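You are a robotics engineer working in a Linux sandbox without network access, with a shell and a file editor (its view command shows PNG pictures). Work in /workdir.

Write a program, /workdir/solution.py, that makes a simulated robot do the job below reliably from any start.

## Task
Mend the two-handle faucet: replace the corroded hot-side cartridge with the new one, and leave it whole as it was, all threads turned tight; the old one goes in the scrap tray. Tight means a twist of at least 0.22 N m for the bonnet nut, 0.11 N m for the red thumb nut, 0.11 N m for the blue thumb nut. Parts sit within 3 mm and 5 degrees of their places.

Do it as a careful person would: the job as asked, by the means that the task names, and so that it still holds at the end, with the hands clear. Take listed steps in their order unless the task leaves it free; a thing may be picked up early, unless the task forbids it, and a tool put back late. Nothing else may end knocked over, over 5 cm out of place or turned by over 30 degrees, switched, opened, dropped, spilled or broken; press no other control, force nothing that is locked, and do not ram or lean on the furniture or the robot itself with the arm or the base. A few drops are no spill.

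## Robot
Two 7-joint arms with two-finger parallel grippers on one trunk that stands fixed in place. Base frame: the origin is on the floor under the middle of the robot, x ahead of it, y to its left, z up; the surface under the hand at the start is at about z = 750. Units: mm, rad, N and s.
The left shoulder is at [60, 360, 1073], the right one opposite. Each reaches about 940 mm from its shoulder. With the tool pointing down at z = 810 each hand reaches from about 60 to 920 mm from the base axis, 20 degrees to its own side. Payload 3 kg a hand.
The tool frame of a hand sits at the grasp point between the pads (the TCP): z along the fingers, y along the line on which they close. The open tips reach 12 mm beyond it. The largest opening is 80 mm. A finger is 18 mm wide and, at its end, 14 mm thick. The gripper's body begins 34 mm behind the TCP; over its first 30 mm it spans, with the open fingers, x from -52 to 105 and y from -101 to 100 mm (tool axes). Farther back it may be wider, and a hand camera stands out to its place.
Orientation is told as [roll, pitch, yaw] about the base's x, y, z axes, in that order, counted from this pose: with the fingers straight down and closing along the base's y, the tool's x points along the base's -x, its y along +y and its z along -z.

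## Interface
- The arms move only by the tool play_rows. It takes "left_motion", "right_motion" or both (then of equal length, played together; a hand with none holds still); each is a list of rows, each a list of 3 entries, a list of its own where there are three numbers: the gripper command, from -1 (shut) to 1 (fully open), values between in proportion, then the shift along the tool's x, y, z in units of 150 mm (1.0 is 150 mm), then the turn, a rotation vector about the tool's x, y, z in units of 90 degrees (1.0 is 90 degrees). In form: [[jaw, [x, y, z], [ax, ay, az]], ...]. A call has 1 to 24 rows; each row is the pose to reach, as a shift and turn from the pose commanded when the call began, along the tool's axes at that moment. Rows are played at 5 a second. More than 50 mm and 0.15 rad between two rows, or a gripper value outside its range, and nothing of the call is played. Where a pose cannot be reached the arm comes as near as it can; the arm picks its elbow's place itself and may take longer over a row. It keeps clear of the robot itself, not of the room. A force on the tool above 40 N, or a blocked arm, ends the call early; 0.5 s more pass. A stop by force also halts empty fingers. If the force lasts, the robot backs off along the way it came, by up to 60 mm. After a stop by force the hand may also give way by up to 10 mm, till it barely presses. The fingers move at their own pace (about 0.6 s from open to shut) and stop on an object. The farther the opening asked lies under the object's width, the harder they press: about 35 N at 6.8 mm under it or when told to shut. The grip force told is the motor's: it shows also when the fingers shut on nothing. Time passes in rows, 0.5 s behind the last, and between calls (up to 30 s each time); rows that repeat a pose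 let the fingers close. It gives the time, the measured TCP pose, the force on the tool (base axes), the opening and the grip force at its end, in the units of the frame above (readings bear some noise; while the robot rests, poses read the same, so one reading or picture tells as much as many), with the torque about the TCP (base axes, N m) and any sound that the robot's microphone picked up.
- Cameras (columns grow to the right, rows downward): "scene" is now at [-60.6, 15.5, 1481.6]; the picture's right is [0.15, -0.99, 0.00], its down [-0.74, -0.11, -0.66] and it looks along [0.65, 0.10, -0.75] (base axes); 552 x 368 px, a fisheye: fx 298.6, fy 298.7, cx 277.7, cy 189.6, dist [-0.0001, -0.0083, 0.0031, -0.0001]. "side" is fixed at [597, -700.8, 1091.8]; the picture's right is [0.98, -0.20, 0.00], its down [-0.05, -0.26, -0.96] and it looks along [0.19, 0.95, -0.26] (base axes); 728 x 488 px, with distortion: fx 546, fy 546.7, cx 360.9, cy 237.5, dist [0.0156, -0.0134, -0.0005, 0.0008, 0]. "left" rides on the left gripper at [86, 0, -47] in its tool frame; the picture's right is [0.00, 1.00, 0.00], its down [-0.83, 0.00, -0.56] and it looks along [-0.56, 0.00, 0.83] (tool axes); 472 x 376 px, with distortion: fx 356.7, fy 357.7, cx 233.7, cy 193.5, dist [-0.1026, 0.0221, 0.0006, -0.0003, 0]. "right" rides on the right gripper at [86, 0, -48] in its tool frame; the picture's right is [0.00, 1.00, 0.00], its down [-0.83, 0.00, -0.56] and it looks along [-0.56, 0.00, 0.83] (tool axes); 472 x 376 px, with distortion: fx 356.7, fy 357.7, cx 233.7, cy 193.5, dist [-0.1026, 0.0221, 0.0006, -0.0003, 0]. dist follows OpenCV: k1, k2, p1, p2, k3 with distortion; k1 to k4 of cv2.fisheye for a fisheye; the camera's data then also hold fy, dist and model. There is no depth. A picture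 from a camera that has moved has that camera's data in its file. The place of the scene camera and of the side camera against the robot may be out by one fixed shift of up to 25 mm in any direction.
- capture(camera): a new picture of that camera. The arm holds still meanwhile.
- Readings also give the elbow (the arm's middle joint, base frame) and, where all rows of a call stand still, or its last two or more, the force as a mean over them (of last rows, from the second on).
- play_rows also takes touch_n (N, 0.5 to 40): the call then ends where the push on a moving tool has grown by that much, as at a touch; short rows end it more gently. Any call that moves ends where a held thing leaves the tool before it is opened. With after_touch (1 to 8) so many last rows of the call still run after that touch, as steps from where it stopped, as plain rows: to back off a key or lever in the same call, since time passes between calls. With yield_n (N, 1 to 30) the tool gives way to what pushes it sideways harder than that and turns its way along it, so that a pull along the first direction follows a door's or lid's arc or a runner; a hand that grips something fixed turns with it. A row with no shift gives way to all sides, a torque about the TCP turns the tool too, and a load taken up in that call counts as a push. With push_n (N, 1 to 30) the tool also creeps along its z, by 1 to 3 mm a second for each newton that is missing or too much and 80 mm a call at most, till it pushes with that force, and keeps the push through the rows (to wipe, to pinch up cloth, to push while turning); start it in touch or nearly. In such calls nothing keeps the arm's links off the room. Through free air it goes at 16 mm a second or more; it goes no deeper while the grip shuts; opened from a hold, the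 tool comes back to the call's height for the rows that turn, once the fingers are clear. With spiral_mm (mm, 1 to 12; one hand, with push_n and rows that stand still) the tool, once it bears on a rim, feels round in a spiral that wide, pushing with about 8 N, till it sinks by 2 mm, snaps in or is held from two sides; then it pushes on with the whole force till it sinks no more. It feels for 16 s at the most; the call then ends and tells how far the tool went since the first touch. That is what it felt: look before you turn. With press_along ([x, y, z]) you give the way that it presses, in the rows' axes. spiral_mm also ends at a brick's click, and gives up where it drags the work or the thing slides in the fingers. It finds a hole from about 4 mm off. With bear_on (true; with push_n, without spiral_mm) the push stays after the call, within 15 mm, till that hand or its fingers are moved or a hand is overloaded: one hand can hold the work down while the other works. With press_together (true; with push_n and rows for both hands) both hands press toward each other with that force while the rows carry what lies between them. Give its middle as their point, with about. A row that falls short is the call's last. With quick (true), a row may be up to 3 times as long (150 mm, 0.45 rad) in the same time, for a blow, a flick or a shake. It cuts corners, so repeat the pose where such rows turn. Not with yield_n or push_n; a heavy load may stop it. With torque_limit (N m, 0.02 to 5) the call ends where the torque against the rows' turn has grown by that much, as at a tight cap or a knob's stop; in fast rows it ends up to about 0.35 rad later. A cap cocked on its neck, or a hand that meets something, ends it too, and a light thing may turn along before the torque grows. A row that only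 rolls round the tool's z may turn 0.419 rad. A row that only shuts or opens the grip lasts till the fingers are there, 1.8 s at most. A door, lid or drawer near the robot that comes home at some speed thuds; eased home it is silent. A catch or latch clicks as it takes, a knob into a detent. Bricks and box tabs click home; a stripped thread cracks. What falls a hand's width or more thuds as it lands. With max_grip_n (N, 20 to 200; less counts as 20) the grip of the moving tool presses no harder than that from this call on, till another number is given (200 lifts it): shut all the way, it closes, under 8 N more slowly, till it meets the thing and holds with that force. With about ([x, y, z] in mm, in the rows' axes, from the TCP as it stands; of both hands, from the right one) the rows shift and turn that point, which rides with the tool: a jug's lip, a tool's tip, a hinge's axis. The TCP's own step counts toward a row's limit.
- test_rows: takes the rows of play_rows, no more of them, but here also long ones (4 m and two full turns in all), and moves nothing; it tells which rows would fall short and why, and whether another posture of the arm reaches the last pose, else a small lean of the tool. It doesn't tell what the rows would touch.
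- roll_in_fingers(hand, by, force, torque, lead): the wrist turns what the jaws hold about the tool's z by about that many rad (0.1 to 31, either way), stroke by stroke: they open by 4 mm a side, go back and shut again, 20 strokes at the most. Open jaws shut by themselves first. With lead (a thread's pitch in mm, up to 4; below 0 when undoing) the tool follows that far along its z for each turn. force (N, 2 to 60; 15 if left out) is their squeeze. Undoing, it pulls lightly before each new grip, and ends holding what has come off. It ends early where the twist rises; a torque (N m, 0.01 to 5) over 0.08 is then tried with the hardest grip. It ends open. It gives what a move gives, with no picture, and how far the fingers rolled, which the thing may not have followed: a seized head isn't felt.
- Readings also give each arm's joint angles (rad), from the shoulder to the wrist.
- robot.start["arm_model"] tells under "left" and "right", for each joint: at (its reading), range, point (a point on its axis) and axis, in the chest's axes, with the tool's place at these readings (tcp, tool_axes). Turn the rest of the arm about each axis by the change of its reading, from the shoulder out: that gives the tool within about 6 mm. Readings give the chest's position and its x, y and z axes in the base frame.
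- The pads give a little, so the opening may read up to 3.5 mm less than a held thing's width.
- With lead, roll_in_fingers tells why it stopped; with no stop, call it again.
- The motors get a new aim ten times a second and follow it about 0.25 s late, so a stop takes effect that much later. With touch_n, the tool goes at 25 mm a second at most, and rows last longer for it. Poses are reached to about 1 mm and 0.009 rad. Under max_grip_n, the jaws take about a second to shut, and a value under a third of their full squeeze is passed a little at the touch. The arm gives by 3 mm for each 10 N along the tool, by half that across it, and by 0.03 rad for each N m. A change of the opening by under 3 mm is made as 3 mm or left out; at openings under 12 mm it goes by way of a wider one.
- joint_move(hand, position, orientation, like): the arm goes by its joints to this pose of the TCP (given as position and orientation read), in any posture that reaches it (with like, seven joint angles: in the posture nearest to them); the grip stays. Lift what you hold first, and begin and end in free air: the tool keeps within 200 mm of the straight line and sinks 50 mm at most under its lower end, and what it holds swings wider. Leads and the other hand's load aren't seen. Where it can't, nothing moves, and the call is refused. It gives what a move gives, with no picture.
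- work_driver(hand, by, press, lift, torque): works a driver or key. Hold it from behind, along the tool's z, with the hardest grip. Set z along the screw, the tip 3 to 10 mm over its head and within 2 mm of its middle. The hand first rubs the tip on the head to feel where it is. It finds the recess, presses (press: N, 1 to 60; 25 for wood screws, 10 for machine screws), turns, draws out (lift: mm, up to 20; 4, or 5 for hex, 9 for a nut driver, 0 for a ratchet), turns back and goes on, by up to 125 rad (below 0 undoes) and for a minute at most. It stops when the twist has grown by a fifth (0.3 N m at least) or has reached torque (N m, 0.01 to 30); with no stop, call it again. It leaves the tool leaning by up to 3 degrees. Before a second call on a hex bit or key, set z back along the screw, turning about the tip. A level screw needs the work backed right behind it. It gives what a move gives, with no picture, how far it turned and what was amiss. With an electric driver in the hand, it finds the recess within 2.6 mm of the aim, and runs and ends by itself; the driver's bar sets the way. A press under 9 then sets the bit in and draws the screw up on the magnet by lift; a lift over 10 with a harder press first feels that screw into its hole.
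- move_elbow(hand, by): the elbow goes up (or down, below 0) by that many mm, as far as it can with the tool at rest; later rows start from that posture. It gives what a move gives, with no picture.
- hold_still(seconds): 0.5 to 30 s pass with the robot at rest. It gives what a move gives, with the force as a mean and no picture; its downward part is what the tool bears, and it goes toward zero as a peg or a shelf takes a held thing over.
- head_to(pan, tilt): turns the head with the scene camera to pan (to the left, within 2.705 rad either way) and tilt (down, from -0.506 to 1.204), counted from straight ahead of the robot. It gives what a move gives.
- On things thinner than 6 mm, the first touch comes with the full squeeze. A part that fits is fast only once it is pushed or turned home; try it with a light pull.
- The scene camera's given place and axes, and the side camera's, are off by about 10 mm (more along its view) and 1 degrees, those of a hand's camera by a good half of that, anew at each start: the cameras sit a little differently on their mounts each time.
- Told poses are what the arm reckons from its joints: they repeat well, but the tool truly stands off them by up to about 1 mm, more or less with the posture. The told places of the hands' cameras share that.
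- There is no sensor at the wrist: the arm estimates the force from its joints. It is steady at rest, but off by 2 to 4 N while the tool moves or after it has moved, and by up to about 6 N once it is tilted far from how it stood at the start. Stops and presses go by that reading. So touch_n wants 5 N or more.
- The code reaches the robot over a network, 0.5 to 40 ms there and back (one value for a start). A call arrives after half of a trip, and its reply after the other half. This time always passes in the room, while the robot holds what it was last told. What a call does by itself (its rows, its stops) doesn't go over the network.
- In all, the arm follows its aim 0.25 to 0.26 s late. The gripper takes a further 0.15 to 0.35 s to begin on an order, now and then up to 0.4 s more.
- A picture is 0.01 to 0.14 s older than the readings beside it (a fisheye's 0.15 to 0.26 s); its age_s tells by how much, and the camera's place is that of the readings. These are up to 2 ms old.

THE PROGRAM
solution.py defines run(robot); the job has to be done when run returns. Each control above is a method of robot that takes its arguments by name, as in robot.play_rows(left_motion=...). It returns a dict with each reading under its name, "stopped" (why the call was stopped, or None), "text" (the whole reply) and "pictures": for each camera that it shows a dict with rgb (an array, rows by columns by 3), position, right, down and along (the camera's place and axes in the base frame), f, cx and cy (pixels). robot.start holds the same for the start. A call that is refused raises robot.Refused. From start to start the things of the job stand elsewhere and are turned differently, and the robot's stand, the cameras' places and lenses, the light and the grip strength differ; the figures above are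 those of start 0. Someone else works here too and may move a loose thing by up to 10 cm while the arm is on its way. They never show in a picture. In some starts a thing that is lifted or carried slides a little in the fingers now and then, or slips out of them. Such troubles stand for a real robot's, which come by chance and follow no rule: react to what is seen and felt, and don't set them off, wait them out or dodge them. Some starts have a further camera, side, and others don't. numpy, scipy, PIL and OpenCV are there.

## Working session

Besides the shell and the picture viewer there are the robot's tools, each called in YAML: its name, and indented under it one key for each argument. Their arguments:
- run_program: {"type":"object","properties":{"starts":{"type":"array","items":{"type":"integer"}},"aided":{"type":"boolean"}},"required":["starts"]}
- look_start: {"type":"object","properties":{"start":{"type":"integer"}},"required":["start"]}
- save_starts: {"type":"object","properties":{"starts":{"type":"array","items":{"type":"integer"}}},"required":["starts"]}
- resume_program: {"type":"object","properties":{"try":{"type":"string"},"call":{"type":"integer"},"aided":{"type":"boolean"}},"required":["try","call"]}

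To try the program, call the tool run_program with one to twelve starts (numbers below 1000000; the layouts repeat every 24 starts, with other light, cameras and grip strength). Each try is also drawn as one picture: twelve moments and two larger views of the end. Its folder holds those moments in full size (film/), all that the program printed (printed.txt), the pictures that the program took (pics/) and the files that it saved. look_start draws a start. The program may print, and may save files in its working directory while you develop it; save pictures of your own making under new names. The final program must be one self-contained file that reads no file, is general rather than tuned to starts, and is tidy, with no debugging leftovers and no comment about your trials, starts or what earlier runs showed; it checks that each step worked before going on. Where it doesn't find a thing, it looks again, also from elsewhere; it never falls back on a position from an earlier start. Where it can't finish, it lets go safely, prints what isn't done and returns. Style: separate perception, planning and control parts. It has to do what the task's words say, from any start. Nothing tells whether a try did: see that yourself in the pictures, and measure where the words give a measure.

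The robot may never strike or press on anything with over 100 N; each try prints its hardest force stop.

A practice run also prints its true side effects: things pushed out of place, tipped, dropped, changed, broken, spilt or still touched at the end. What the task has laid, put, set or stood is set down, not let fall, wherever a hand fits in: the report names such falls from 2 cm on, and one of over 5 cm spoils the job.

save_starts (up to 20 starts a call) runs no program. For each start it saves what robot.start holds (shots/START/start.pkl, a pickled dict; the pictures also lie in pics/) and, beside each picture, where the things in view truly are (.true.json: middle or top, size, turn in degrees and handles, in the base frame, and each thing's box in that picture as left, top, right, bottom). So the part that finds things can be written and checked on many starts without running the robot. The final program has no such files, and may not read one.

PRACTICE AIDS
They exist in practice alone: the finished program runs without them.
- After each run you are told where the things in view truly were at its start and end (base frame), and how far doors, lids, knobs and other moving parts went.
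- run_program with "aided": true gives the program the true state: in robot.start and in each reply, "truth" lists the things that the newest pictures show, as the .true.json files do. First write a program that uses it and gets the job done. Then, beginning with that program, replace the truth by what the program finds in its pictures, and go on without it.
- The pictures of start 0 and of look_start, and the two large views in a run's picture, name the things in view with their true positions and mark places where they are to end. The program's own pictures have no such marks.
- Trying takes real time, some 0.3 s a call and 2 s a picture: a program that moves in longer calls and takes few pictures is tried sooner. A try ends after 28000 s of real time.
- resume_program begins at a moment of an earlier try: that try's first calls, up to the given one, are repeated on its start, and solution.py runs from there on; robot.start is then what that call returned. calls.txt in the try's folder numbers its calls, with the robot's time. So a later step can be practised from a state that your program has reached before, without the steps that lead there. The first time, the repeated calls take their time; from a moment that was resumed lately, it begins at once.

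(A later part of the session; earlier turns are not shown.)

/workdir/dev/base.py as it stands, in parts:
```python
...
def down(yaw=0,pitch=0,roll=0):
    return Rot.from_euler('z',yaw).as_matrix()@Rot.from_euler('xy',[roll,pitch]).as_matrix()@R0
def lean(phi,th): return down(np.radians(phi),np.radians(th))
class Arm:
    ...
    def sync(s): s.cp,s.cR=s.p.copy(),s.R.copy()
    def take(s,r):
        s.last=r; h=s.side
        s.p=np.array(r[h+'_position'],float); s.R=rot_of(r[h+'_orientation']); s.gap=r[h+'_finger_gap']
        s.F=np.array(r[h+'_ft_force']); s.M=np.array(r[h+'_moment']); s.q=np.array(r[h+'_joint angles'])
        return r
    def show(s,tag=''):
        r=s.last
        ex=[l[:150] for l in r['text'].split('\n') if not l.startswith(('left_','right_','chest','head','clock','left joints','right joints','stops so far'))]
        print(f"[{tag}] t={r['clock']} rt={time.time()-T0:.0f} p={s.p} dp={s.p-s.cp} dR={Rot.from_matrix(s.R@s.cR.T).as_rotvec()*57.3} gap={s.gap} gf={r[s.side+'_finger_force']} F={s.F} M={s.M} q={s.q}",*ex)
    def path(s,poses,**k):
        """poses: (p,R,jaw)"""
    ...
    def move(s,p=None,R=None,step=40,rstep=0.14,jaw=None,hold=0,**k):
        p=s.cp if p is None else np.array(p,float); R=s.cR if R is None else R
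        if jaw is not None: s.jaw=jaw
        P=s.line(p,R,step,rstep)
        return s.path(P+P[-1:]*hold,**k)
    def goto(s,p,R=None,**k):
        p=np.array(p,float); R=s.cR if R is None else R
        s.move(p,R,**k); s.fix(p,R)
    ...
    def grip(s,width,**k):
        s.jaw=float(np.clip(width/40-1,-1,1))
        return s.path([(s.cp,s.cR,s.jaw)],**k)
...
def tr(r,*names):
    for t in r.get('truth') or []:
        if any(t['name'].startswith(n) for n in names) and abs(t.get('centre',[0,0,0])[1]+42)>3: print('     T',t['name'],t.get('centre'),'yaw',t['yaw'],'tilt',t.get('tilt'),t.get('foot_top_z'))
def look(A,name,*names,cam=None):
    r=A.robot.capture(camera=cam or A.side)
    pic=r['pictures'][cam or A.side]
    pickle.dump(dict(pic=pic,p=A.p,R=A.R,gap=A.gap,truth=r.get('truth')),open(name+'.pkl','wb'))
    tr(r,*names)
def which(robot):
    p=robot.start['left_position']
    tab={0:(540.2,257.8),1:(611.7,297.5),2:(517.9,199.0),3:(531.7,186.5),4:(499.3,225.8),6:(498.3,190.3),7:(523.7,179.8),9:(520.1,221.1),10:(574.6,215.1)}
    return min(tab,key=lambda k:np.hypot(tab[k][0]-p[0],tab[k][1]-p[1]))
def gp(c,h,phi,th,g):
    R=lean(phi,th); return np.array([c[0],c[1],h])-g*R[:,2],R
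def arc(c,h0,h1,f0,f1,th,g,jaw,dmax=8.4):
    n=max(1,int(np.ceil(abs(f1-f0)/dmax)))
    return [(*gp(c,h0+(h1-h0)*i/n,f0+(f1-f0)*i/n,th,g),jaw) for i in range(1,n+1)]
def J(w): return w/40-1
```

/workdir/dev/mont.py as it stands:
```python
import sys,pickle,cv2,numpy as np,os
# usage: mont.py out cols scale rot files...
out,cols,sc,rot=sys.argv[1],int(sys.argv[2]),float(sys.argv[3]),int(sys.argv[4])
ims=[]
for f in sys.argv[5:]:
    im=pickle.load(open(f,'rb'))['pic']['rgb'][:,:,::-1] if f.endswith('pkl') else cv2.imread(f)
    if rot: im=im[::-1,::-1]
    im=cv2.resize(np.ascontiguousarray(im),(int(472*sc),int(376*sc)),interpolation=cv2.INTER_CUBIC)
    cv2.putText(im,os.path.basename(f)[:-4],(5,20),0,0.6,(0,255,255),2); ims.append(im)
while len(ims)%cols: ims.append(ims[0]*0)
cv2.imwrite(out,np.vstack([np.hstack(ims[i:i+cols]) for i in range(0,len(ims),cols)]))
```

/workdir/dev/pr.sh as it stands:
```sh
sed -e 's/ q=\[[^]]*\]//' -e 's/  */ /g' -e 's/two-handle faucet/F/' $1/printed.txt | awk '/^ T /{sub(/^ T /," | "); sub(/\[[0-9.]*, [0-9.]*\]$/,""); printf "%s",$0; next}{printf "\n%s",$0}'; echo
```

```bash
cd /workdir; bash dev/pr.sh runs/009_start0 | sed -e 's/ rt=[0-9]*//' -e 's/stopped in row \([0-9]*\) (left hand): \(.\{25\}\)[^|]*/STOP\1 \2/' -e 's/ dR=\[[^]]*\]//' -e 's/\.0,/,/g' -e 's/\.0\]/]/g' -e 's/| new cartridge[^|]*//' -e 's/ tilt 0//g' | cut -c1-270
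```

```text
 | bonnet nut [640, 440, 759] yaw -15.0 
[grip bonnet] t=378.8 p=[640.2 442.9 765.2] dp=[0.5 0.16 2.47] gap=34.5 gf=17.7 F=[-0.3 -0.1 6.9] M=[ 0.02 -0.19 -0.02] | bonnet nut [640, 440, 759] yaw -15.0  | bonnet nut [772, 163, 892] yaw -15.0  | new cartridge [772, 162, 838] yaw -4.0  | bonnet nut [772, 162, 877]
[seat] t=388.9 p=[772.8 164.8 828.3] dp=[0. 0. 0.] gap=34.5 gf=17.2 F=[-3.1 -0.3 2.9] M=[ 0.22 -0.19 0.27] STOP2 the force on the tool cha| F [730, 61, 816] yaw -90.0  | bonnet nut [773, 162, 822] yaw -15.0 
h 825.2406557257793
[back] t=390.9 p=[770.1 162.7 827.3] dp=[-0.09 -0.77 -1. ] gap=35.4 gf=20.9 F=[ 6.9 -1.1 -0.1] M=[ 0.14 0.28 -0.48] | F [729, 61, 816] yaw -89.0  | bonnet nut [771, 163, 822] yaw -11.0 
[turned0] t=392.6 p=[770.6 163.1 827.3] dp=[0. 0. 0.] gap=35.4 gf=20.4 F=[-1.2 -0.7 2.4] M=[ 0.22 -0.07 0.02] STOP5 the torque grew by the am| F [729, 61, 816] yaw -89.0  | bonnet nut [771, 163, 822] yaw -42.0 
 phi 113.7
[turned1] t=398.4 p=[770.9 164.3 827.3] dp=[-1.62 -0.26 0.2 ] gap=35.4 gf=20.6 F=[-10.1 0.5 2.7] M=[ 0.17 -0.17 0.22] | F [729, 61, 816] yaw -89.0  | bonnet nut [771, 163, 822] yaw -102.0 
 phi 85.0
[turned2] t=405.9 p=[770.8 163.9 827.5] dp=[0. 0. 0.] gap=35.1 gf=20.6 F=[-4.6 -1.5 2.6] M=[ 0.15 -0.39 0.25] STOP8 the torque grew by the am| F [729, 61, 816] yaw -89.0  | bonnet nut [771, 163, 821] yaw -162.0 
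 phi 85.0
[turned3] t=413.6 p=[771. 163.6 826.8] dp=[0. 0. 0.] gap=35.1 gf=20.9 F=[-3.4 0.4 2.2] M=[ 0.14 -0.34 0.13] STOP8 the torque grew by the am| F [729, 61, 816] yaw -89.0  | bonnet nut [771, 163, 821] yaw 137.0 
 phi 84.7
[turned4] t=420.6 p=[771. 163.2 826.5] dp=[0. 0. 0.] gap=35.1 gf=20.6 F=[-4.4 -0.5 0.2] M=[ 0.02 -0.26 0.18] STOP8 the torque grew by the am| F [729, 61, 816] yaw -89.0  | bonnet nut [771, 163, 821] yaw 76.0 
 phi 85.0
[turned5] t=427.9 p=[771.1 163.7 826.7] dp=[-1.42 -0.86 0.6 ] gap=35.1 gf=20.3 F=[-9.4 0.5 2.7] M=[ 0.08 -0.42 0.1 ] | F [729, 61, 816] yaw -89.0  | bonnet nut [771, 163, 821] yaw 16.0 
 phi 84.7
[turned6] t=435.6 p=[770.8 164. 826.1] dp=[0. 0. 0.] gap=35.1 gf=20.5 F=[-4.6 -0.9 1.6] M=[ 0.21 -0.23 0.27] STOP8 the torque grew by the am| F [729, 61, 816] yaw -89.0  | bonnet nut [771, 163, 820] yaw -36.0 
 phi 93.8
[turned7] t=442.4 p=[771. 163.7 825.9] dp=[-1.52 -0.86 0.3 ] gap=35.7 gf=17.2 F=[-7.5 -3.1 3.8] M=[ 0.26 -0.24 0.18] | F [729, 61, 816] yaw -89.0  | bonnet nut [771, 163, 820] yaw -95.0 
 phi 85.0
[turned8] t=449.9 p=[771.3 163.8 825. ] dp=[0. 0. 0.] gap=35.7 gf=20.8 F=[-4.3 -0.7 0. ] M=[ 0.15 -0.28 0.25] STOP8 the torque grew by the am| F [729, 61, 816] yaw -89.0  | bonnet nut [771, 163, 820] yaw -155.0 
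 phi 85.1
[turned9] t=457.8 p=[771.3 164.2 825.1] dp=[0. 0. 0.] gap=35.7 gf=20.4 F=[-3.8 -2.2 1.9] M=[ 0.28 -0.27 0.17] STOP8 the torque grew by the am| F [729, 61, 816] yaw -89.0  | bonnet nut [771, 163, 820] yaw 146.0 
 phi 85.0
[turned10] t=464.6 p=[771.1 163.6 824.6] dp=[-1.42 -0.96 -0.25] gap=35.7 gf=20.9 F=[-6.3 -1.3 1.1] M=[-0.11 -0.18 0.15] | F [729, 61, 816] yaw -89.0  | bonnet nut [771, 163, 819] yaw 86.0 
 phi 84.8
[turned11] t=471.9 p=[771.3 163.4 824.3] dp=[-1.22 -1.16 -0.3 ] gap=35.7 gf=21.0 F=[-6.2 -4. 1.9] M=[ 0.17 -0.37 0.17] | F [729, 61, 816] yaw -89.0  | bonnet nut [771, 163, 819] yaw 27.0 
 phi 84.8
[turned12] t=479.2 p=[771.3 163.5 824.2] dp=[0. 0. 0.] gap=35.7 gf=20.8 F=[-3.8 -1.4 1.2] M=[ 0.12 -0.35 0.25] STOP8 the torque grew by the am| F [729, 61, 816] yaw -89.0  | bonnet nut [771, 163, 819] yaw -33.0 
 phi 85.0
[turned13] t=486.5 p=[771.2 163.9 824.4] dp=[0. 0. 0.] gap=35.7 gf=20.5 F=[-3.2 0. 1.7] M=[-0.08 -0.22 0.2 ] STOP8 the torque grew by the am| F [729, 61, 816] yaw -89.0  | bonnet nut [771, 163, 819] yaw -93.0 
 phi 84.5
[more4] t=487.2 p=[771.3 163.9 824.4] dp=[-1.42 -0.64 0.05] gap=35.7 gf=20.7 F=[-7.5 -0.7 1.8] M=[-0.12 -0.27 0.24] | F [729, 61, 816] yaw -89.0  | bonnet nut [771, 163, 819] yaw -97.0 
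[more8] t=487.9 p=[771.4 163.9 824.4] dp=[-1.5 -0.6 0.05] gap=35.7 gf=21.2 F=[-8.7 -1.5 1.3] M=[ 0.12 -0.47 0.19] | F [729, 61, 816] yaw -89.0  | bonnet nut [771, 163, 819] yaw -101.0 
[more12] t=488.6 p=[771.6 163.8 824.4] dp=[-1.47 -0.65 0.05] gap=35.7 gf=20.0 F=[-11.4 -1.4 5.1] M=[ 0.24 -0.13 0.19] | F [729, 61, 816] yaw -89.0  | bonnet nut [771, 163, 819] yaw -105.0 
[more16] t=489.3 p=[771.7 163.8 824.4] dp=[-1.54 -0.59 0.05] gap=35.7 gf=21.0 F=[-13.3 -0.4 1.1] M=[-0.03 -0.42 0.24] | F [729, 61, 816] yaw -89.0  | bonnet nut [771, 163, 819] yaw -109.0 
[more20] t=490.0 p=[771.9 164. 824.3] dp=[-1.51 -0.32 -0.05] gap=35.7 gf=20.4 F=[-14. -0.1 5.7] M=[ 0.17 -0.48 0.15] | F [729, 61, 816] yaw -89.0  | bonnet nut [771, 163, 819] yaw -113.0 
[more24] t=490.7 p=[772. 164. 824.3] dp=[-1.57 -0.24 -0.05] gap=35.7 gf=20.5 F=[-13.9 0.4 3.2] M=[ 0.07 -0.34 0.09] | F [729, 61, 816] yaw -89.0  | bonnet nut [771, 163, 819] yaw -117.0 
[turned14] t=499.7 p=[771.5 163.6 823.3] dp=[-1.02 -0.96 -0.55] gap=35.1 gf=20.6 F=[-8. -1.8 -0.2] M=[-0.01 -0.35 0.18] | F [729, 61, 816] yaw -89.0  | bonnet nut [771, 163, 818] yaw -176.0 
 phi 84.6
[turned15] t=507.9 p=[771.2 162.5 823.4] dp=[0. 0. 0.] gap=34.8 gf=19.8 F=[-4.5 -1.3 0.6] M=[ 0.23 -0.27 0.16] STOP8 the torque grew by the am| F [729, 61, 816] yaw -89.0  | bonnet nut [771, 163, 818] yaw 127.0 
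 phi 84.7
[more4] t=508.6 p=[771.2 162.6 823.4] dp=[-1.51 -1.94 -0.45] gap=34.8 gf=19.8 F=[-9.6 -3.7 0.6] M=[ 0.09 -0.11 0.23] | F [729, 61, 816] yaw -89.0  | bonnet nut [771, 163, 818] yaw 123.0 
[more8] t=509.3 p=[771.3 162.7 823.4] dp=[-1.59 -1.8 -0.45] gap=34.8 gf=19.5 F=[-7.2 -1.4 2.1] M=[-0.21 0.15 0.13] | F [729, 61, 816] yaw -89.0  | bonnet nut [771, 163, 818] yaw 120.0 
[more12] t=510.0 p=[771.3 162.7 823.4] dp=[-1.76 -1.76 -0.45] gap=34.8 gf=19.5 F=[-11.4 -1.7 2.6] M=[ 0.08 -0.49 0.3 ] | F [729, 61, 816] yaw -89.0  | bonnet nut [771, 163, 818] yaw 116.0 
[more16] t=510.7 p=[771.4 162.8 823.3] dp=[-1.83 -1.6 -0.55] gap=34.8 gf=20.0 F=[-10.5 -0.2 3.5] M=[ 0.1 -0.16 0.21] | F [729, 61, 816] yaw -90.0  | bonnet nut [771, 163, 818] yaw 112.0 
[more20] t=511.4 p=[771.5 162.8 823.3] dp=[-1.9 -1.53 -0.55] gap=34.8 gf=19.6 F=[-10.6 -0.7 3.2] M=[ 0.1 -0.2 0.27] | F [729, 61, 816] yaw -90.0  | bonnet nut [771, 163, 818] yaw 108.0 
[more24] t=512.1 p=[771.5 162.9 823.3] dp=[-2.06 -1.34 -0.55] gap=34.8 gf=18.9 F=[-9. -1.1 3.4] M=[ 0.04 -0.25 0.22] | F [729, 61, 816] yaw -90.0  | bonnet nut [771, 163, 818] yaw 105.0  | bonnet nut [771, 163, 818] yaw 105.0  | trim cover [641, 240, 766] yaw -89.0 
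[grip trim] t=522.7 p=[639.6 242.2 774.9] dp=[-0.7 -0.94 0.07] gap=48.7 gf=17.1 F=[-3.3 -0.3 0.7] M=[ 0.1 -0.18 0.2 ] | trim cover [640, 240, 766] yaw -89.0  | trim cover [772, 162, 907] yaw -90.0 
[seat cover] t=531.9 p=[772.3 164.5 827. ] dp=[0. 0. 0.] gap=48.4 gf=20.7 F=[-2.5 -0.2 1.1] M=[ 0.09 -0.19 0.2 ] STOP3 the force on the tool cha| F [729, 61, 816] yaw -90.0  | trim cover [772, 162, 818] yaw -90.0  | trim cover [772, 162, 818] yaw -90.0  | faucet handle 
[grip faucet h] t=543.5 p=[620.1 370.3 770.1] dp=[-0.2 0.3 -1. ] gap=43.8 gf=18.3 F=[-0.1 0.5 0.6] M=[-0.1 0.11 -0.12] | faucet handle [620, 371, 763] yaw -90.0  | faucet handle [772, 162, 898] yaw -90.0 tilt 1 
[seat handle] t=550.9 p=[772.3 161.8 859.3] dp=[0. 0. 0.] gap=43.8 gf=17.6 F=[-0.8 -0.2 0.7] M=[0.02 0. 0.06] STOP2 the force on the tool cha| F [729, 61, 816] yaw -90.0  | faucet handle [772, 162, 853] yaw -90.0 tilt 1  | faucet handle [772, 162, 852] yaw -90.0 tilt 2 
[grip red] t=561.0 p=[619.6 300.8 763.6] dp=[-0.6 0.3 -1.2] gap=21.2 gf=17.7 F=[ 0.8 -0.9 0.9] M=[0.07 0.18 0. ] | red thumb nut [620, 301, 759] yaw 103.0  | red thumb nut [773, 163, 895] yaw -177.0 
[seat red] t=568.1 p=[771.1 162. 882.3] dp=[0. 0. 0.] gap=21.2 gf=18.0 F=[0.1 0.1 0.3] M=[0.12 0. 0. ] STOP1 the force on the tool cha| F [730, 61, 816] yaw -89.0  | red thumb nut [771, 163, 877] yaw -179.0 
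[turned0] t=571.0 p=[771.5 162.1 881.4] dp=[-0.8 0.1 0.55] gap=21.2 gf=18.5 F=[-6. 1.1 5. ] M=[-0.02 0.23 -0.01] | F [730, 61, 816] yaw -89.0  | faucet handle [772, 162, 852] yaw -90.0 tilt 2  | red thumb nut [771, 163, 877] yaw -87.0 
 phi -189.6
[turned1] t=581.5 p=[771.3 161.6 880.3] dp=[0. 0. 0.] gap=21.2 gf=20.7 F=[0.6 2. 0.1] M=[-0.03 0.19 -0.09] STOP10 the torque grew by the am| F [730, 61, 816] yaw -89.0  | faucet handle [772, 162, 852] yaw -90.0 tilt 3  | red thumb nut [772, 163, 876] yaw 64.0 
 phi -129.2
[turned2] t=590.5 p=[771.8 162.1 879.3] dp=[-0.5 0.1 -0.05] gap=20.9 gf=20.5 F=[-1.2 2.9 0.8] M=[-0.06 0.04 -0.01] | F [730, 61, 816] yaw -90.0  | faucet handle [772, 163, 852] yaw -90.0 tilt 3  | red thumb nut [772, 163, 875] yaw 154.0 
 phi -190.3
[turned3] t=598.7 p=[772.6 162.1 879.5] dp=[0.3 0.1 0.25] gap=20.9 gf=20.3 F=[-0.4 4.4 1.3] M=[-0.06 0.19 -0.11] | F [730, 61, 816] yaw -90.0  | faucet handle [773, 162, 852] yaw -89.0 tilt 1  | red thumb nut [772, 163, 875] yaw -116.0 
 phi -190.4
[turned4] t=606.2 p=[772.3 162.3 879.7] dp=[0. 0. 0.] gap=21.2 gf=20.2 F=[1. 2.2 1.5] M=[-0.08 -0.02 -0.14] STOP4 the torque grew by the am| F [730, 61, 816] yaw -90.0  | faucet handle [773, 162, 852] yaw -89.0  | red thumb nut [772, 163, 874] yaw 179.0 
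 phi 13.2
[more4] t=606.9 p=[772.3 162.3 879.7] dp=[ 0. 0.3 -0.3] gap=21.2 gf=20.5 F=[1.2 1.1 0.2] M=[-0.11 0.06 0.11] | F [730, 61, 816] yaw -90.0  | red thumb nut [772, 163, 874] yaw 175.0 
[more8] t=607.6 p=[772.4 162.3 879.7] dp=[ 0.1 0.3 -0.3] gap=21.2 gf=21.1 F=[ 0.5 -0.9 0.9] M=[ 0.07 -0.02 0.1 ] | F [730, 61, 816] yaw -90.0  | red thumb nut [772, 163, 874] yaw 172.0 
[more12] t=608.3 p=[772.4 162.3 879.7] dp=[ 0.1 0.3 -0.3] gap=21.2 gf=21.1 F=[ 1.2 -0.1 -0.5] M=[0.01 0.24 0.07] | F [730, 61, 816] yaw -90.0  | red thumb nut [772, 163, 874] yaw 168.0 
[more16] t=609.0 p=[772.3 162.2 879.7] dp=[ 0. 0.2 -0.3] gap=21.2 gf=20.8 F=[-0.1 1.1 1.2] M=[-0.1 0.15 0.1 ] | F [730, 61, 816] yaw -90.0  | red thumb nut [772, 163, 874] yaw 166.0 
[more20] t=609.7 p=[772.3 162.2 879.7] dp=[ 0. 0.2 -0.3] gap=21.2 gf=21.6 F=[ 1.1 -1.3 0.6] M=[ 0.07 -0.01 0.08] | F [730, 61, 816] yaw -90.0  | red thumb nut [772, 163, 874] yaw 164.0 
[more24] t=610.4 p=[772.4 162.2 879.7] dp=[ 0.1 0.2 -0.3] gap=21.5 gf=21.4 F=[-0.3 -0.5 0.8] M=[ 0.01 -0.07 0.11] | F [730, 61, 816] yaw -90.0  | red thumb nut [772, 163, 874] yaw 163.0 
[turned5] t=616.7 p=[771.9 162.3 880.4] dp=[0. 0. 0.] gap=21.5 gf=19.7 F=[1.9 1.5 1.7] M=[-0.07 0.23 -0.17] STOP5 the torque grew by the am| F [730, 61, 816] yaw -90.0  | faucet handle [773, 163, 852] yaw -89.0  | red thumb nut [772, 163, 874] yaw 161.0 
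 phi -16.9
[more4] t=617.4 p=[772.1 162.2 880.4] dp=[-0.2 0.2 0.4] gap=21.5 gf=19.4 F=[-1.9 0.2 2.6] M=[ 0.17 0.15 -0.04] | F [730, 61, 816] yaw -90.0  | red thumb nut [772, 163, 874] yaw 161.0 
[more8] t=618.1 p=[772.3 162.1 880.5] dp=[0. 0.1 0.5] gap=21.5 gf=19.1 F=[1.5 0.6 1.7] M=[ 0.01 0.18 -0.03] | F [730, 61, 816] yaw -90.0  | red thumb nut [772, 163, 874] yaw 161.0 
[more12] t=618.8 p=[772.6 161.9 880.5] dp=[ 0.3 -0.1 0.5] gap=21.2 gf=18.6 F=[ 1.8 -0.6 3.8] M=[ 0.02 0.08 -0.05] | F [730, 61, 816] yaw -90.0  | red thumb nut [772, 163, 874] yaw 161.0 
[more16] t=619.5 p=[772.5 161.9 880.5] dp=[ 0.2 -0.1 0.5] gap=21.2 gf=18.1 F=[0.6 0.4 2.2] M=[-0.05 0.01 0.03] | F [730, 61, 816] yaw -90.0  | red thumb nut [772, 163, 874] yaw 161.0 
[more20] t=620.2 p=[772.7 161.7 880.6] dp=[ 0.4 -0.3 0.6] gap=20.9 gf=17.5 F=[1.7 1.3 2.5] M=[-0.16 0.16 0.09] | F [730, 61, 816] yaw -90.0  | red thumb nut [772, 163, 874] yaw 161.0 
[more24] t=620.9 p=[772.7 161.6 880.6] dp=[ 0.4 -0.4 0.6] gap=20.9 gf=17.2 F=[-0.7 0.9 4.7] M=[-0.15 -0.05 0.02] | F [730, 61, 816] yaw -90.0  | red thumb nut [772, 163, 874] yaw 161.0  | F [730, 61, 816] yaw -90.0  | trim cover [773, 163, 818] yaw -90.0  | faucet handl
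 
```

```bash
cd /workdir; grep -v -E "play_rows$|capture$" runs/009_start0/calls.txt | head -40; grep -n "stops so far" -r runs/009_start0/printed.txt | head -3; python3 dev/mont.py /tmp/m.png 4 0.8 1 runs/009_start0/{pk_bon,in_bon,g0,g1,g2,g3,pk_tri,g4,g5,pk_fau,in_fau,g6,g7,pk_red,in_red,g8}.pkl; python3 - <<'EOF'
import pickle
d=pickle.load(open('/workdir/shots/0/start.pkl','rb'))
print(d.keys()); print(d['text'][:1500])
p=d['pictures']['left']; print({k:(v if k!='rgb' else v.shape) for k,v in p.items()})
p=d['pictures']['scene']; print({k:(v if k!='rgb' else v.shape) for k,v in p.items()})
EOF
```

```text
dict_keys(['stopped', 'text', 'clock', 'left_position', 'left_orientation', 'left_ft_force', 'left_moment', 'left_finger_gap', 'left_finger_force', 'left_joint angles', 'left_elbow', 'right_position', 'right_orientation', 'right_ft_force', 'right_moment', 'right_finger_gap', 'right_finger_force', 'right_joint angles', 'right_elbow', 'chest position', 'chest axes', 'head pan, tilt', 'pictures', 'arm_model'])
clock: 0.0
left_position: [540.2, 257.8, 1113.0]
left_orientation: [0.0, 0.0, -0.002]
left_ft_force: [0.0, 0.0, 0.0]
left_moment: [0.0, 0.0, 0.0]
left_finger_gap: 80.0
left_finger_force: 0.0
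left_joint angles: [0.108, -0.201, 0.096, 2.185, 0.021, 1.155, 0.192]
left_elbow: [76.0, 350.0, 1399.0]
right_position: [526.6, -177.7, 1133.0]
right_orientation: [0.0, 0.0, 0.0]
right_ft_force: [0.0, 0.0, 0.0]
right_moment: [0.0, 0.0, 0.0]
right_finger_gap: 80.0
right_finger_force: 0.0
right_joint angles: [0.271, -0.182, 0.096, 2.112, 0.019, 1.21, 0.358]
right_elbow: [81.2, -346.0, 1398.9]
chest position: [-0.0, 0.1, 1073.0]
chest axes: [[1.0, 0.0, 0.0], [0.0, 1.0, 0.0], [0.0, 0.0, 1.0]]
head pan, tilt: [0.148, 0.852]
{'position': array([ 453.7,  258.8, 1160.4]), 'right': array([ 2.1e-03,  1.0e+00, -1.0e-04]), 'down': array([ 0.8263, -0.0016,  0.5631]), 'along': array([ 0.5631, -0.0012, -0.8263]), 'f': 356.7, 'cx': 233.7, 'cy': 193.5, 'fy': 357.7, 'dist': array([-0.1026,  0.0221,  0.0006, -0.0003,  0.    ]), 'model': 'radial', 'age_s': 0.05, 'rgb': (376, 472, 3)}
{'position': array([ -60.6,   15.5, 1481.6]), 'right': array([ 0.1486, -0.9889,  0.    ]), 'down': array([-0.7438, -0.1118, -0.6589]), 'along': array([ 0.6516,  0.0979, -0.7522]), 'f': 298.6, 'cx': 277.7, 'cy': 189.6, 'fy': 298.7, 'dist': array([-0.0001, -0.0083,  0.0031, -0.0001]), 'model': 'fisheye', 'age_s': 0.223, 'rgb': (368, 552, 3)}
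```

View /tmp/m.png

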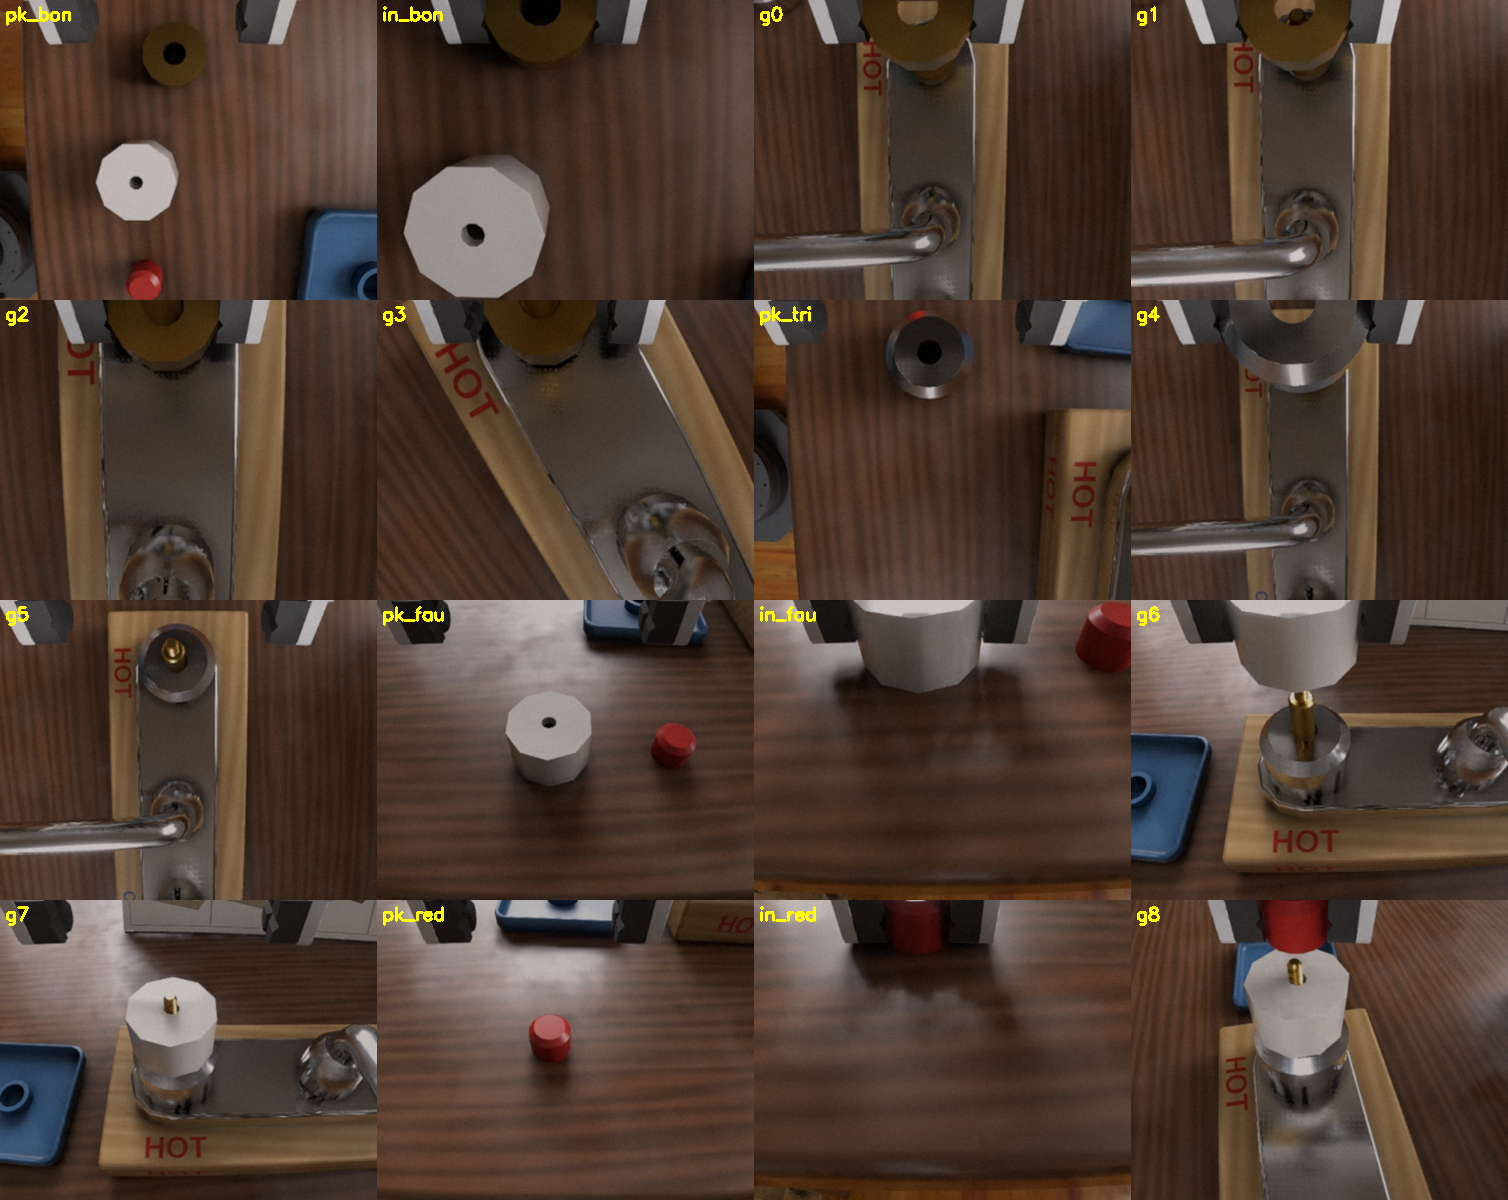

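```bash
cd /workdir; cat > dev/e8.py <<'EOF'
def yawto(A,y0,y1,p0,p1,jaw):
    n=max(1,int(np.ceil(max(abs(y1-y0)/(8.4 if np.linalg.norm(np.subtract(p1,p0))>0.01 else 23),np.linalg.norm(np.subtract(p1,p0))/40))))
    A.path([(np.add(p0,np.subtract(p1,p0)*i/n),lean(y0+(y1-y0)*i/n,0),jaw) for i in range(1,n+1)])
def calib(A,c,tag):
    T=883; y=0
    A.move([c[0],c[1],T+120],lean(0,0),jaw=1); look(A,tag+'s')
    for i,(yaw,h,dx,dy) in enumerate([(90,95,0,0),(90,28,0,0),(0,45,0,35),(0,45,0,-35),(-90,95,0,0),(-90,28,0,0),(-180,50,20,0)]):
        yawto(A,y,yaw,A.cp,A.cp,1); y=yaw
        R=lean(yaw,0); A.move(np.array([c[0],c[1],T+h])+R@[dx,dy,0],R); look(A,f'{tag}{i}'); A.show(f'{tag}{i}')
    A.move([c[0],c[1],T+22],jaw=-1); A.grip(0,max_grip_n=20)
    for k in range(2):
        A.move([c[0],c[1],T+5],touch_n=5); A.show('touch'); A.move([c[0],c[1],T+22])
    A.grip(34)
def series(A,c,h,f0,f1,d,th,g,tag,name):
    f=f0
    while abs(f-f1)>0.1:
        A.path(arc(c,h,h,f,f+d,th,g,A.jaw,23 if th==0 else 8.4)); f+=d; A.show(f'{tag}{f}'); tr(A.last,name)
def thumb_exp(L,c,var):
    yawto(L,-180,0,L.cp,L.cp,J(34))
    series(L,c,905,0,-120,-20,0,0,'air','red'); yawto(L,-120,0,L.cp,L.cp,J(34))
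    L.goto([*c,880],step=25); L.grip(0,max_grip_n=20); L.show('grip')
    if var==0:
        L.move(L.cp+[0,0,0]);
        for i in range(10):
            L.move(L.cp-[0,0,1.2],hold=3); L.show('push')
        L.grip(34); L.goto([*c,880]); L.grip(0)
    series(L,c,880,0,60,20,0,0,'undo','red')
    if var==1:
        r=L.take(L.robot.roll_in_fingers(hand='left',by=3.0,force=20,torque=0.16,lead=1)); L.sync(); L.show('roll'); tr(r,'red'); print(r['text'][-600:])
        r=L.take(L.robot.roll_in_fingers(hand='left',by=3.0,force=20,torque=0.3,lead=1)); L.sync(); L.show('roll'); tr(r,'red'); print(r['text'][-600:])
        return
    series(L,c,880,60,-120,-10,0,0,'t20_','red')
    L.grip(34); yawto(L,-120,0,L.cp,L.cp,J(34)); L.grip(0,max_grip_n=200)
    series(L,c,880,0,-120,-10,0,0,'t35_','red')
    L.path(arc(c,880,880,-120,-190,0,0,-1,23)); L.show('fast'); tr(L.last,'red','two')
    L.path(arc(c,880,880,-190,-170,0,0,-1,23)); L.show('back'); tr(L.last,'red','two')
def thumb_off(L,c):
    f0,f1=-190,80; h=880
    yawto(L,-180,-190,L.cp,L.cp,J(34)); L.goto([*c,h],step=25)
    for k in range(7):
        L.grip(0,max_grip_n=20); L.path(arc(c,h,h+.75,f0,f1,0,0,-1,23)); h+=.75; L.show('turned')
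        if k>2:
            z0=L.p[2]; L.move(L.cp+[0,0,2.5]); L.show('pull'); tr(L.last,'red')
            if L.p[2]-z0>1.7: break
            L.move(L.cp-[0,0,2.5])
        L.grip(34); L.path(arc(c,h,h,f1,f0,0,0,J(34),23))
    L.move([*c,915],step=10); L.show('up'); L.move(R=down(0),rstep=.41)
def put(L,xy,h,phi,th,g,w,name):
    p,R=gp(xy,h+8,phi,th,g)
    L.move([p[0],p[1],L.cp[2]],R); L.goto(p,R,step=30)
    L.move(L.cp-[0,0,14],touch_n=5); L.show('put'); L.grip(w); L.move(L.cp+[0,0,60],step=30); look(L,'put_'+name[:3],name)
def bonnet_exp(L,c):
    y=c[1]
    thumb_off(L,c)
    L.move([620,y+138,915]); put(L,(620,y+138),764,0,0,0,40,'red')
    L.move([620,y+138,915],jaw=1); L.move([*c,915]); look(L,'h0','faucet h'); L.goto([*c,860],step=20); L.grip(0); L.show('handle')
    L.move([*c,905],step=12); L.move([620,y+208,905]); put(L,(620,y+208),771,0,0,0,70,'faucet h')
    L.move([620,y+208,920],jaw=J(70)); L.move([*c,920],lean(90,0)); L.move(*gp(c,900,90,40,4)); look(L,'c0','trim')
    L.goto(*gp(c,824,90,40,4),step=15); L.grip(0); L.show('cover')
    L.move(L.cp+[0,0,85],step=10); L.move(*gp((640,y+78),909,90,40,4)); put(L,(640,y+78),772,90,40,4,70,'trim')
    L.move(L.cp+[0,0,70],jaw=J(46)); L.move(*gp(c,900,90,40,4)); look(L,'n0','bonnet')
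    h=821; L.goto(*gp(c,h,85,40,4),step=15); L.path(arc(c,h,h,85,145,40,4,J(46)))
    series(L,c,h,145,85,-10,40,4,'air','bonnet')
    L.grip(0); series(L,c,h,85,145,10,40,4,'undo','bonnet'); series(L,c,h,145,85,-10,40,4,'redo','bonnet')
    for k,gf in enumerate((20,20,200,200)):
        L.grip(46); L.path(arc(c,h,h,85,145,40,4,J(46))); L.grip(0,max_grip_n=gf)
        if k%2==0: series(L,c,h,145,85,-6,40,4,f't{gf}_','bonnet')
        else: L.path(arc(c,h,h,145,85,40,4,-1)); L.show('fast')
        tr(L.last,'two','bonnet'); look(L,f'n1_{k}')
def run(robot):
    L=Arm(robot,'left'); Rr=Arm(robot,'right')
    T={t['name']:t for t in robot.start['truth']}; c=np.array(T['red thumb nut']['centre'][:2] if 'red thumb nut' in T else [773,162.]); print(c)
    k=which(robot); print('k',k)
    calib(L,c,'L')
    if k in (1,2): thumb_exp(L,c,k-1)
    elif k==3: thumb_exp(L,c,2)
    else: bonnet_exp(L,c)
    L.grip(50); L.move(L.cp+[0,0,150]); L.move([550,400,1050])
    calib(Rr,c-[0,204],'R')
    print(' '*2500)
EOF
cat dev/base.py dev/e8.py > solution.py; python3 - <<'EOF'
import json,glob
for s in range(24):
    ys=set()
    for f in glob.glob(f'/workdir/shots/{s}/pics/*.true.json'):
        d=json.load(open(f)); d=d if isinstance(d,list) else d.get('things',d)
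        for t in d:
            if t['name'].startswith('red th'): ys.add((f.split('_')[-1][:5],t['centre'][1]))
    print(s,sorted(ys))
import pickle
d=pickle.load(open('/workdir/shots/0/start.pkl','rb')); print(d['arm_model']['left']['range'],d['arm_model']['right']['range'])
EOF
```

```text
0 [('left.', 162.0), ('right', 162.0), ('scene', 162.0), ('side.', 162.0)]
1 [('left.', 162.0), ('right', 162.0), ('scene', 162.0), ('side.', 162.0)]
2 [('left.', 162.0), ('right', 162.0), ('scene', 162.0), ('side.', 162.0)]
3 [('left.', 162.0), ('right', 162.0), ('scene', 162.0), ('side.', 162.0)]
4 [('left.', 162.0), ('right', 162.0), ('scene', 162.0), ('side.', 162.0)]
5 [('left.', 212.0), ('right', 212.0), ('scene', 212.0), ('side.', 212.0)]
6 [('left.', 162.0), ('right', 162.0), ('scene', 162.0), ('side.', 162.0)]
7 [('left.', 162.0), ('right', 162.0), ('scene', 162.0), ('side.', 162.0)]
8 [('left.', 112.0), ('right', 112.0), ('scene', 112.0), ('side.', 112.0)]
9 [('left.', 162.0), ('right', 162.0), ('scene', 162.0), ('side.', 162.0)]
10 [('left.', 162.0), ('right', 162.0), ('scene', 162.0), ('side.', 162.0)]
11 [('left.', 262.0), ('right', 262.0), ('scene', 262.0), ('side.', 262.0)]
12 [('left.', 162.0), ('right', 162.0), ('scene', 162.0), ('side.', 162.0)]
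13 [('left.', 162.0), ('right', 162.0), ('scene', 162.0), ('side.', 162.0)]
14 [('left.', 162.0), ('right', 162.0), ('scene', 162.0), ('side.', 162.0)]
15 [('left.', 162.0), ('right', 162.0), ('scene', 162.0), ('side.', 162.0)]
16 [('left.', 162.0), ('right', 162.0), ('scene', 162.0), ('side.', 162.0)]
17 [('left.', 162.0), ('right', 162.0), ('scene', 162.0), ('side.', 162.0)]
18 [('left.', 162.0), ('right', 162.0), ('scene', 162.0), ('side.', 162.0)]
19 [('left.', 112.0), ('right', 112.0), ('scene', 112.0), ('side.', 112.0)]
20 [('left.', 162.0), ('right', 162.0), ('scene', 162.0), ('side.', 162.0)]
21 [('left.', 112.0), ('right', 112.0), ('scene', 112.0), ('side.', 112.0)]
22 [('left.', 62.0), ('right', 62.0), ('scene', 62.0), ('side.', 62.0)]
23 [('left.', 112.0), ('right', 112.0), ('scene', 112.0), ('side.', 112.0)]
[[-2.86234, 2.86234], [-1.72788, 1.72788], [-2.86234, 2.86234], [0.10472, 3.03687], [-2.86234, 2.86234], [-0.57596, 3.12414], [-3.64774, 2.07694]] [[-2.86234, 2.86234], [-1.72788, 1.72788], [-2.86234, 2.86234], [0.10472, 3.03687], [-2.86234, 2.86234], [-0.57596, 3.12414], [-3.64774, 2.07694]]
```

```bash
cd /workdir; sed -i 's/k=which(robot); print/k=which(robot) if abs(c[1]-162)<5 else 0; print/' dev/e8.py; cat dev/base.py dev/e8.py > solution.py
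```

```text
(no output)
```

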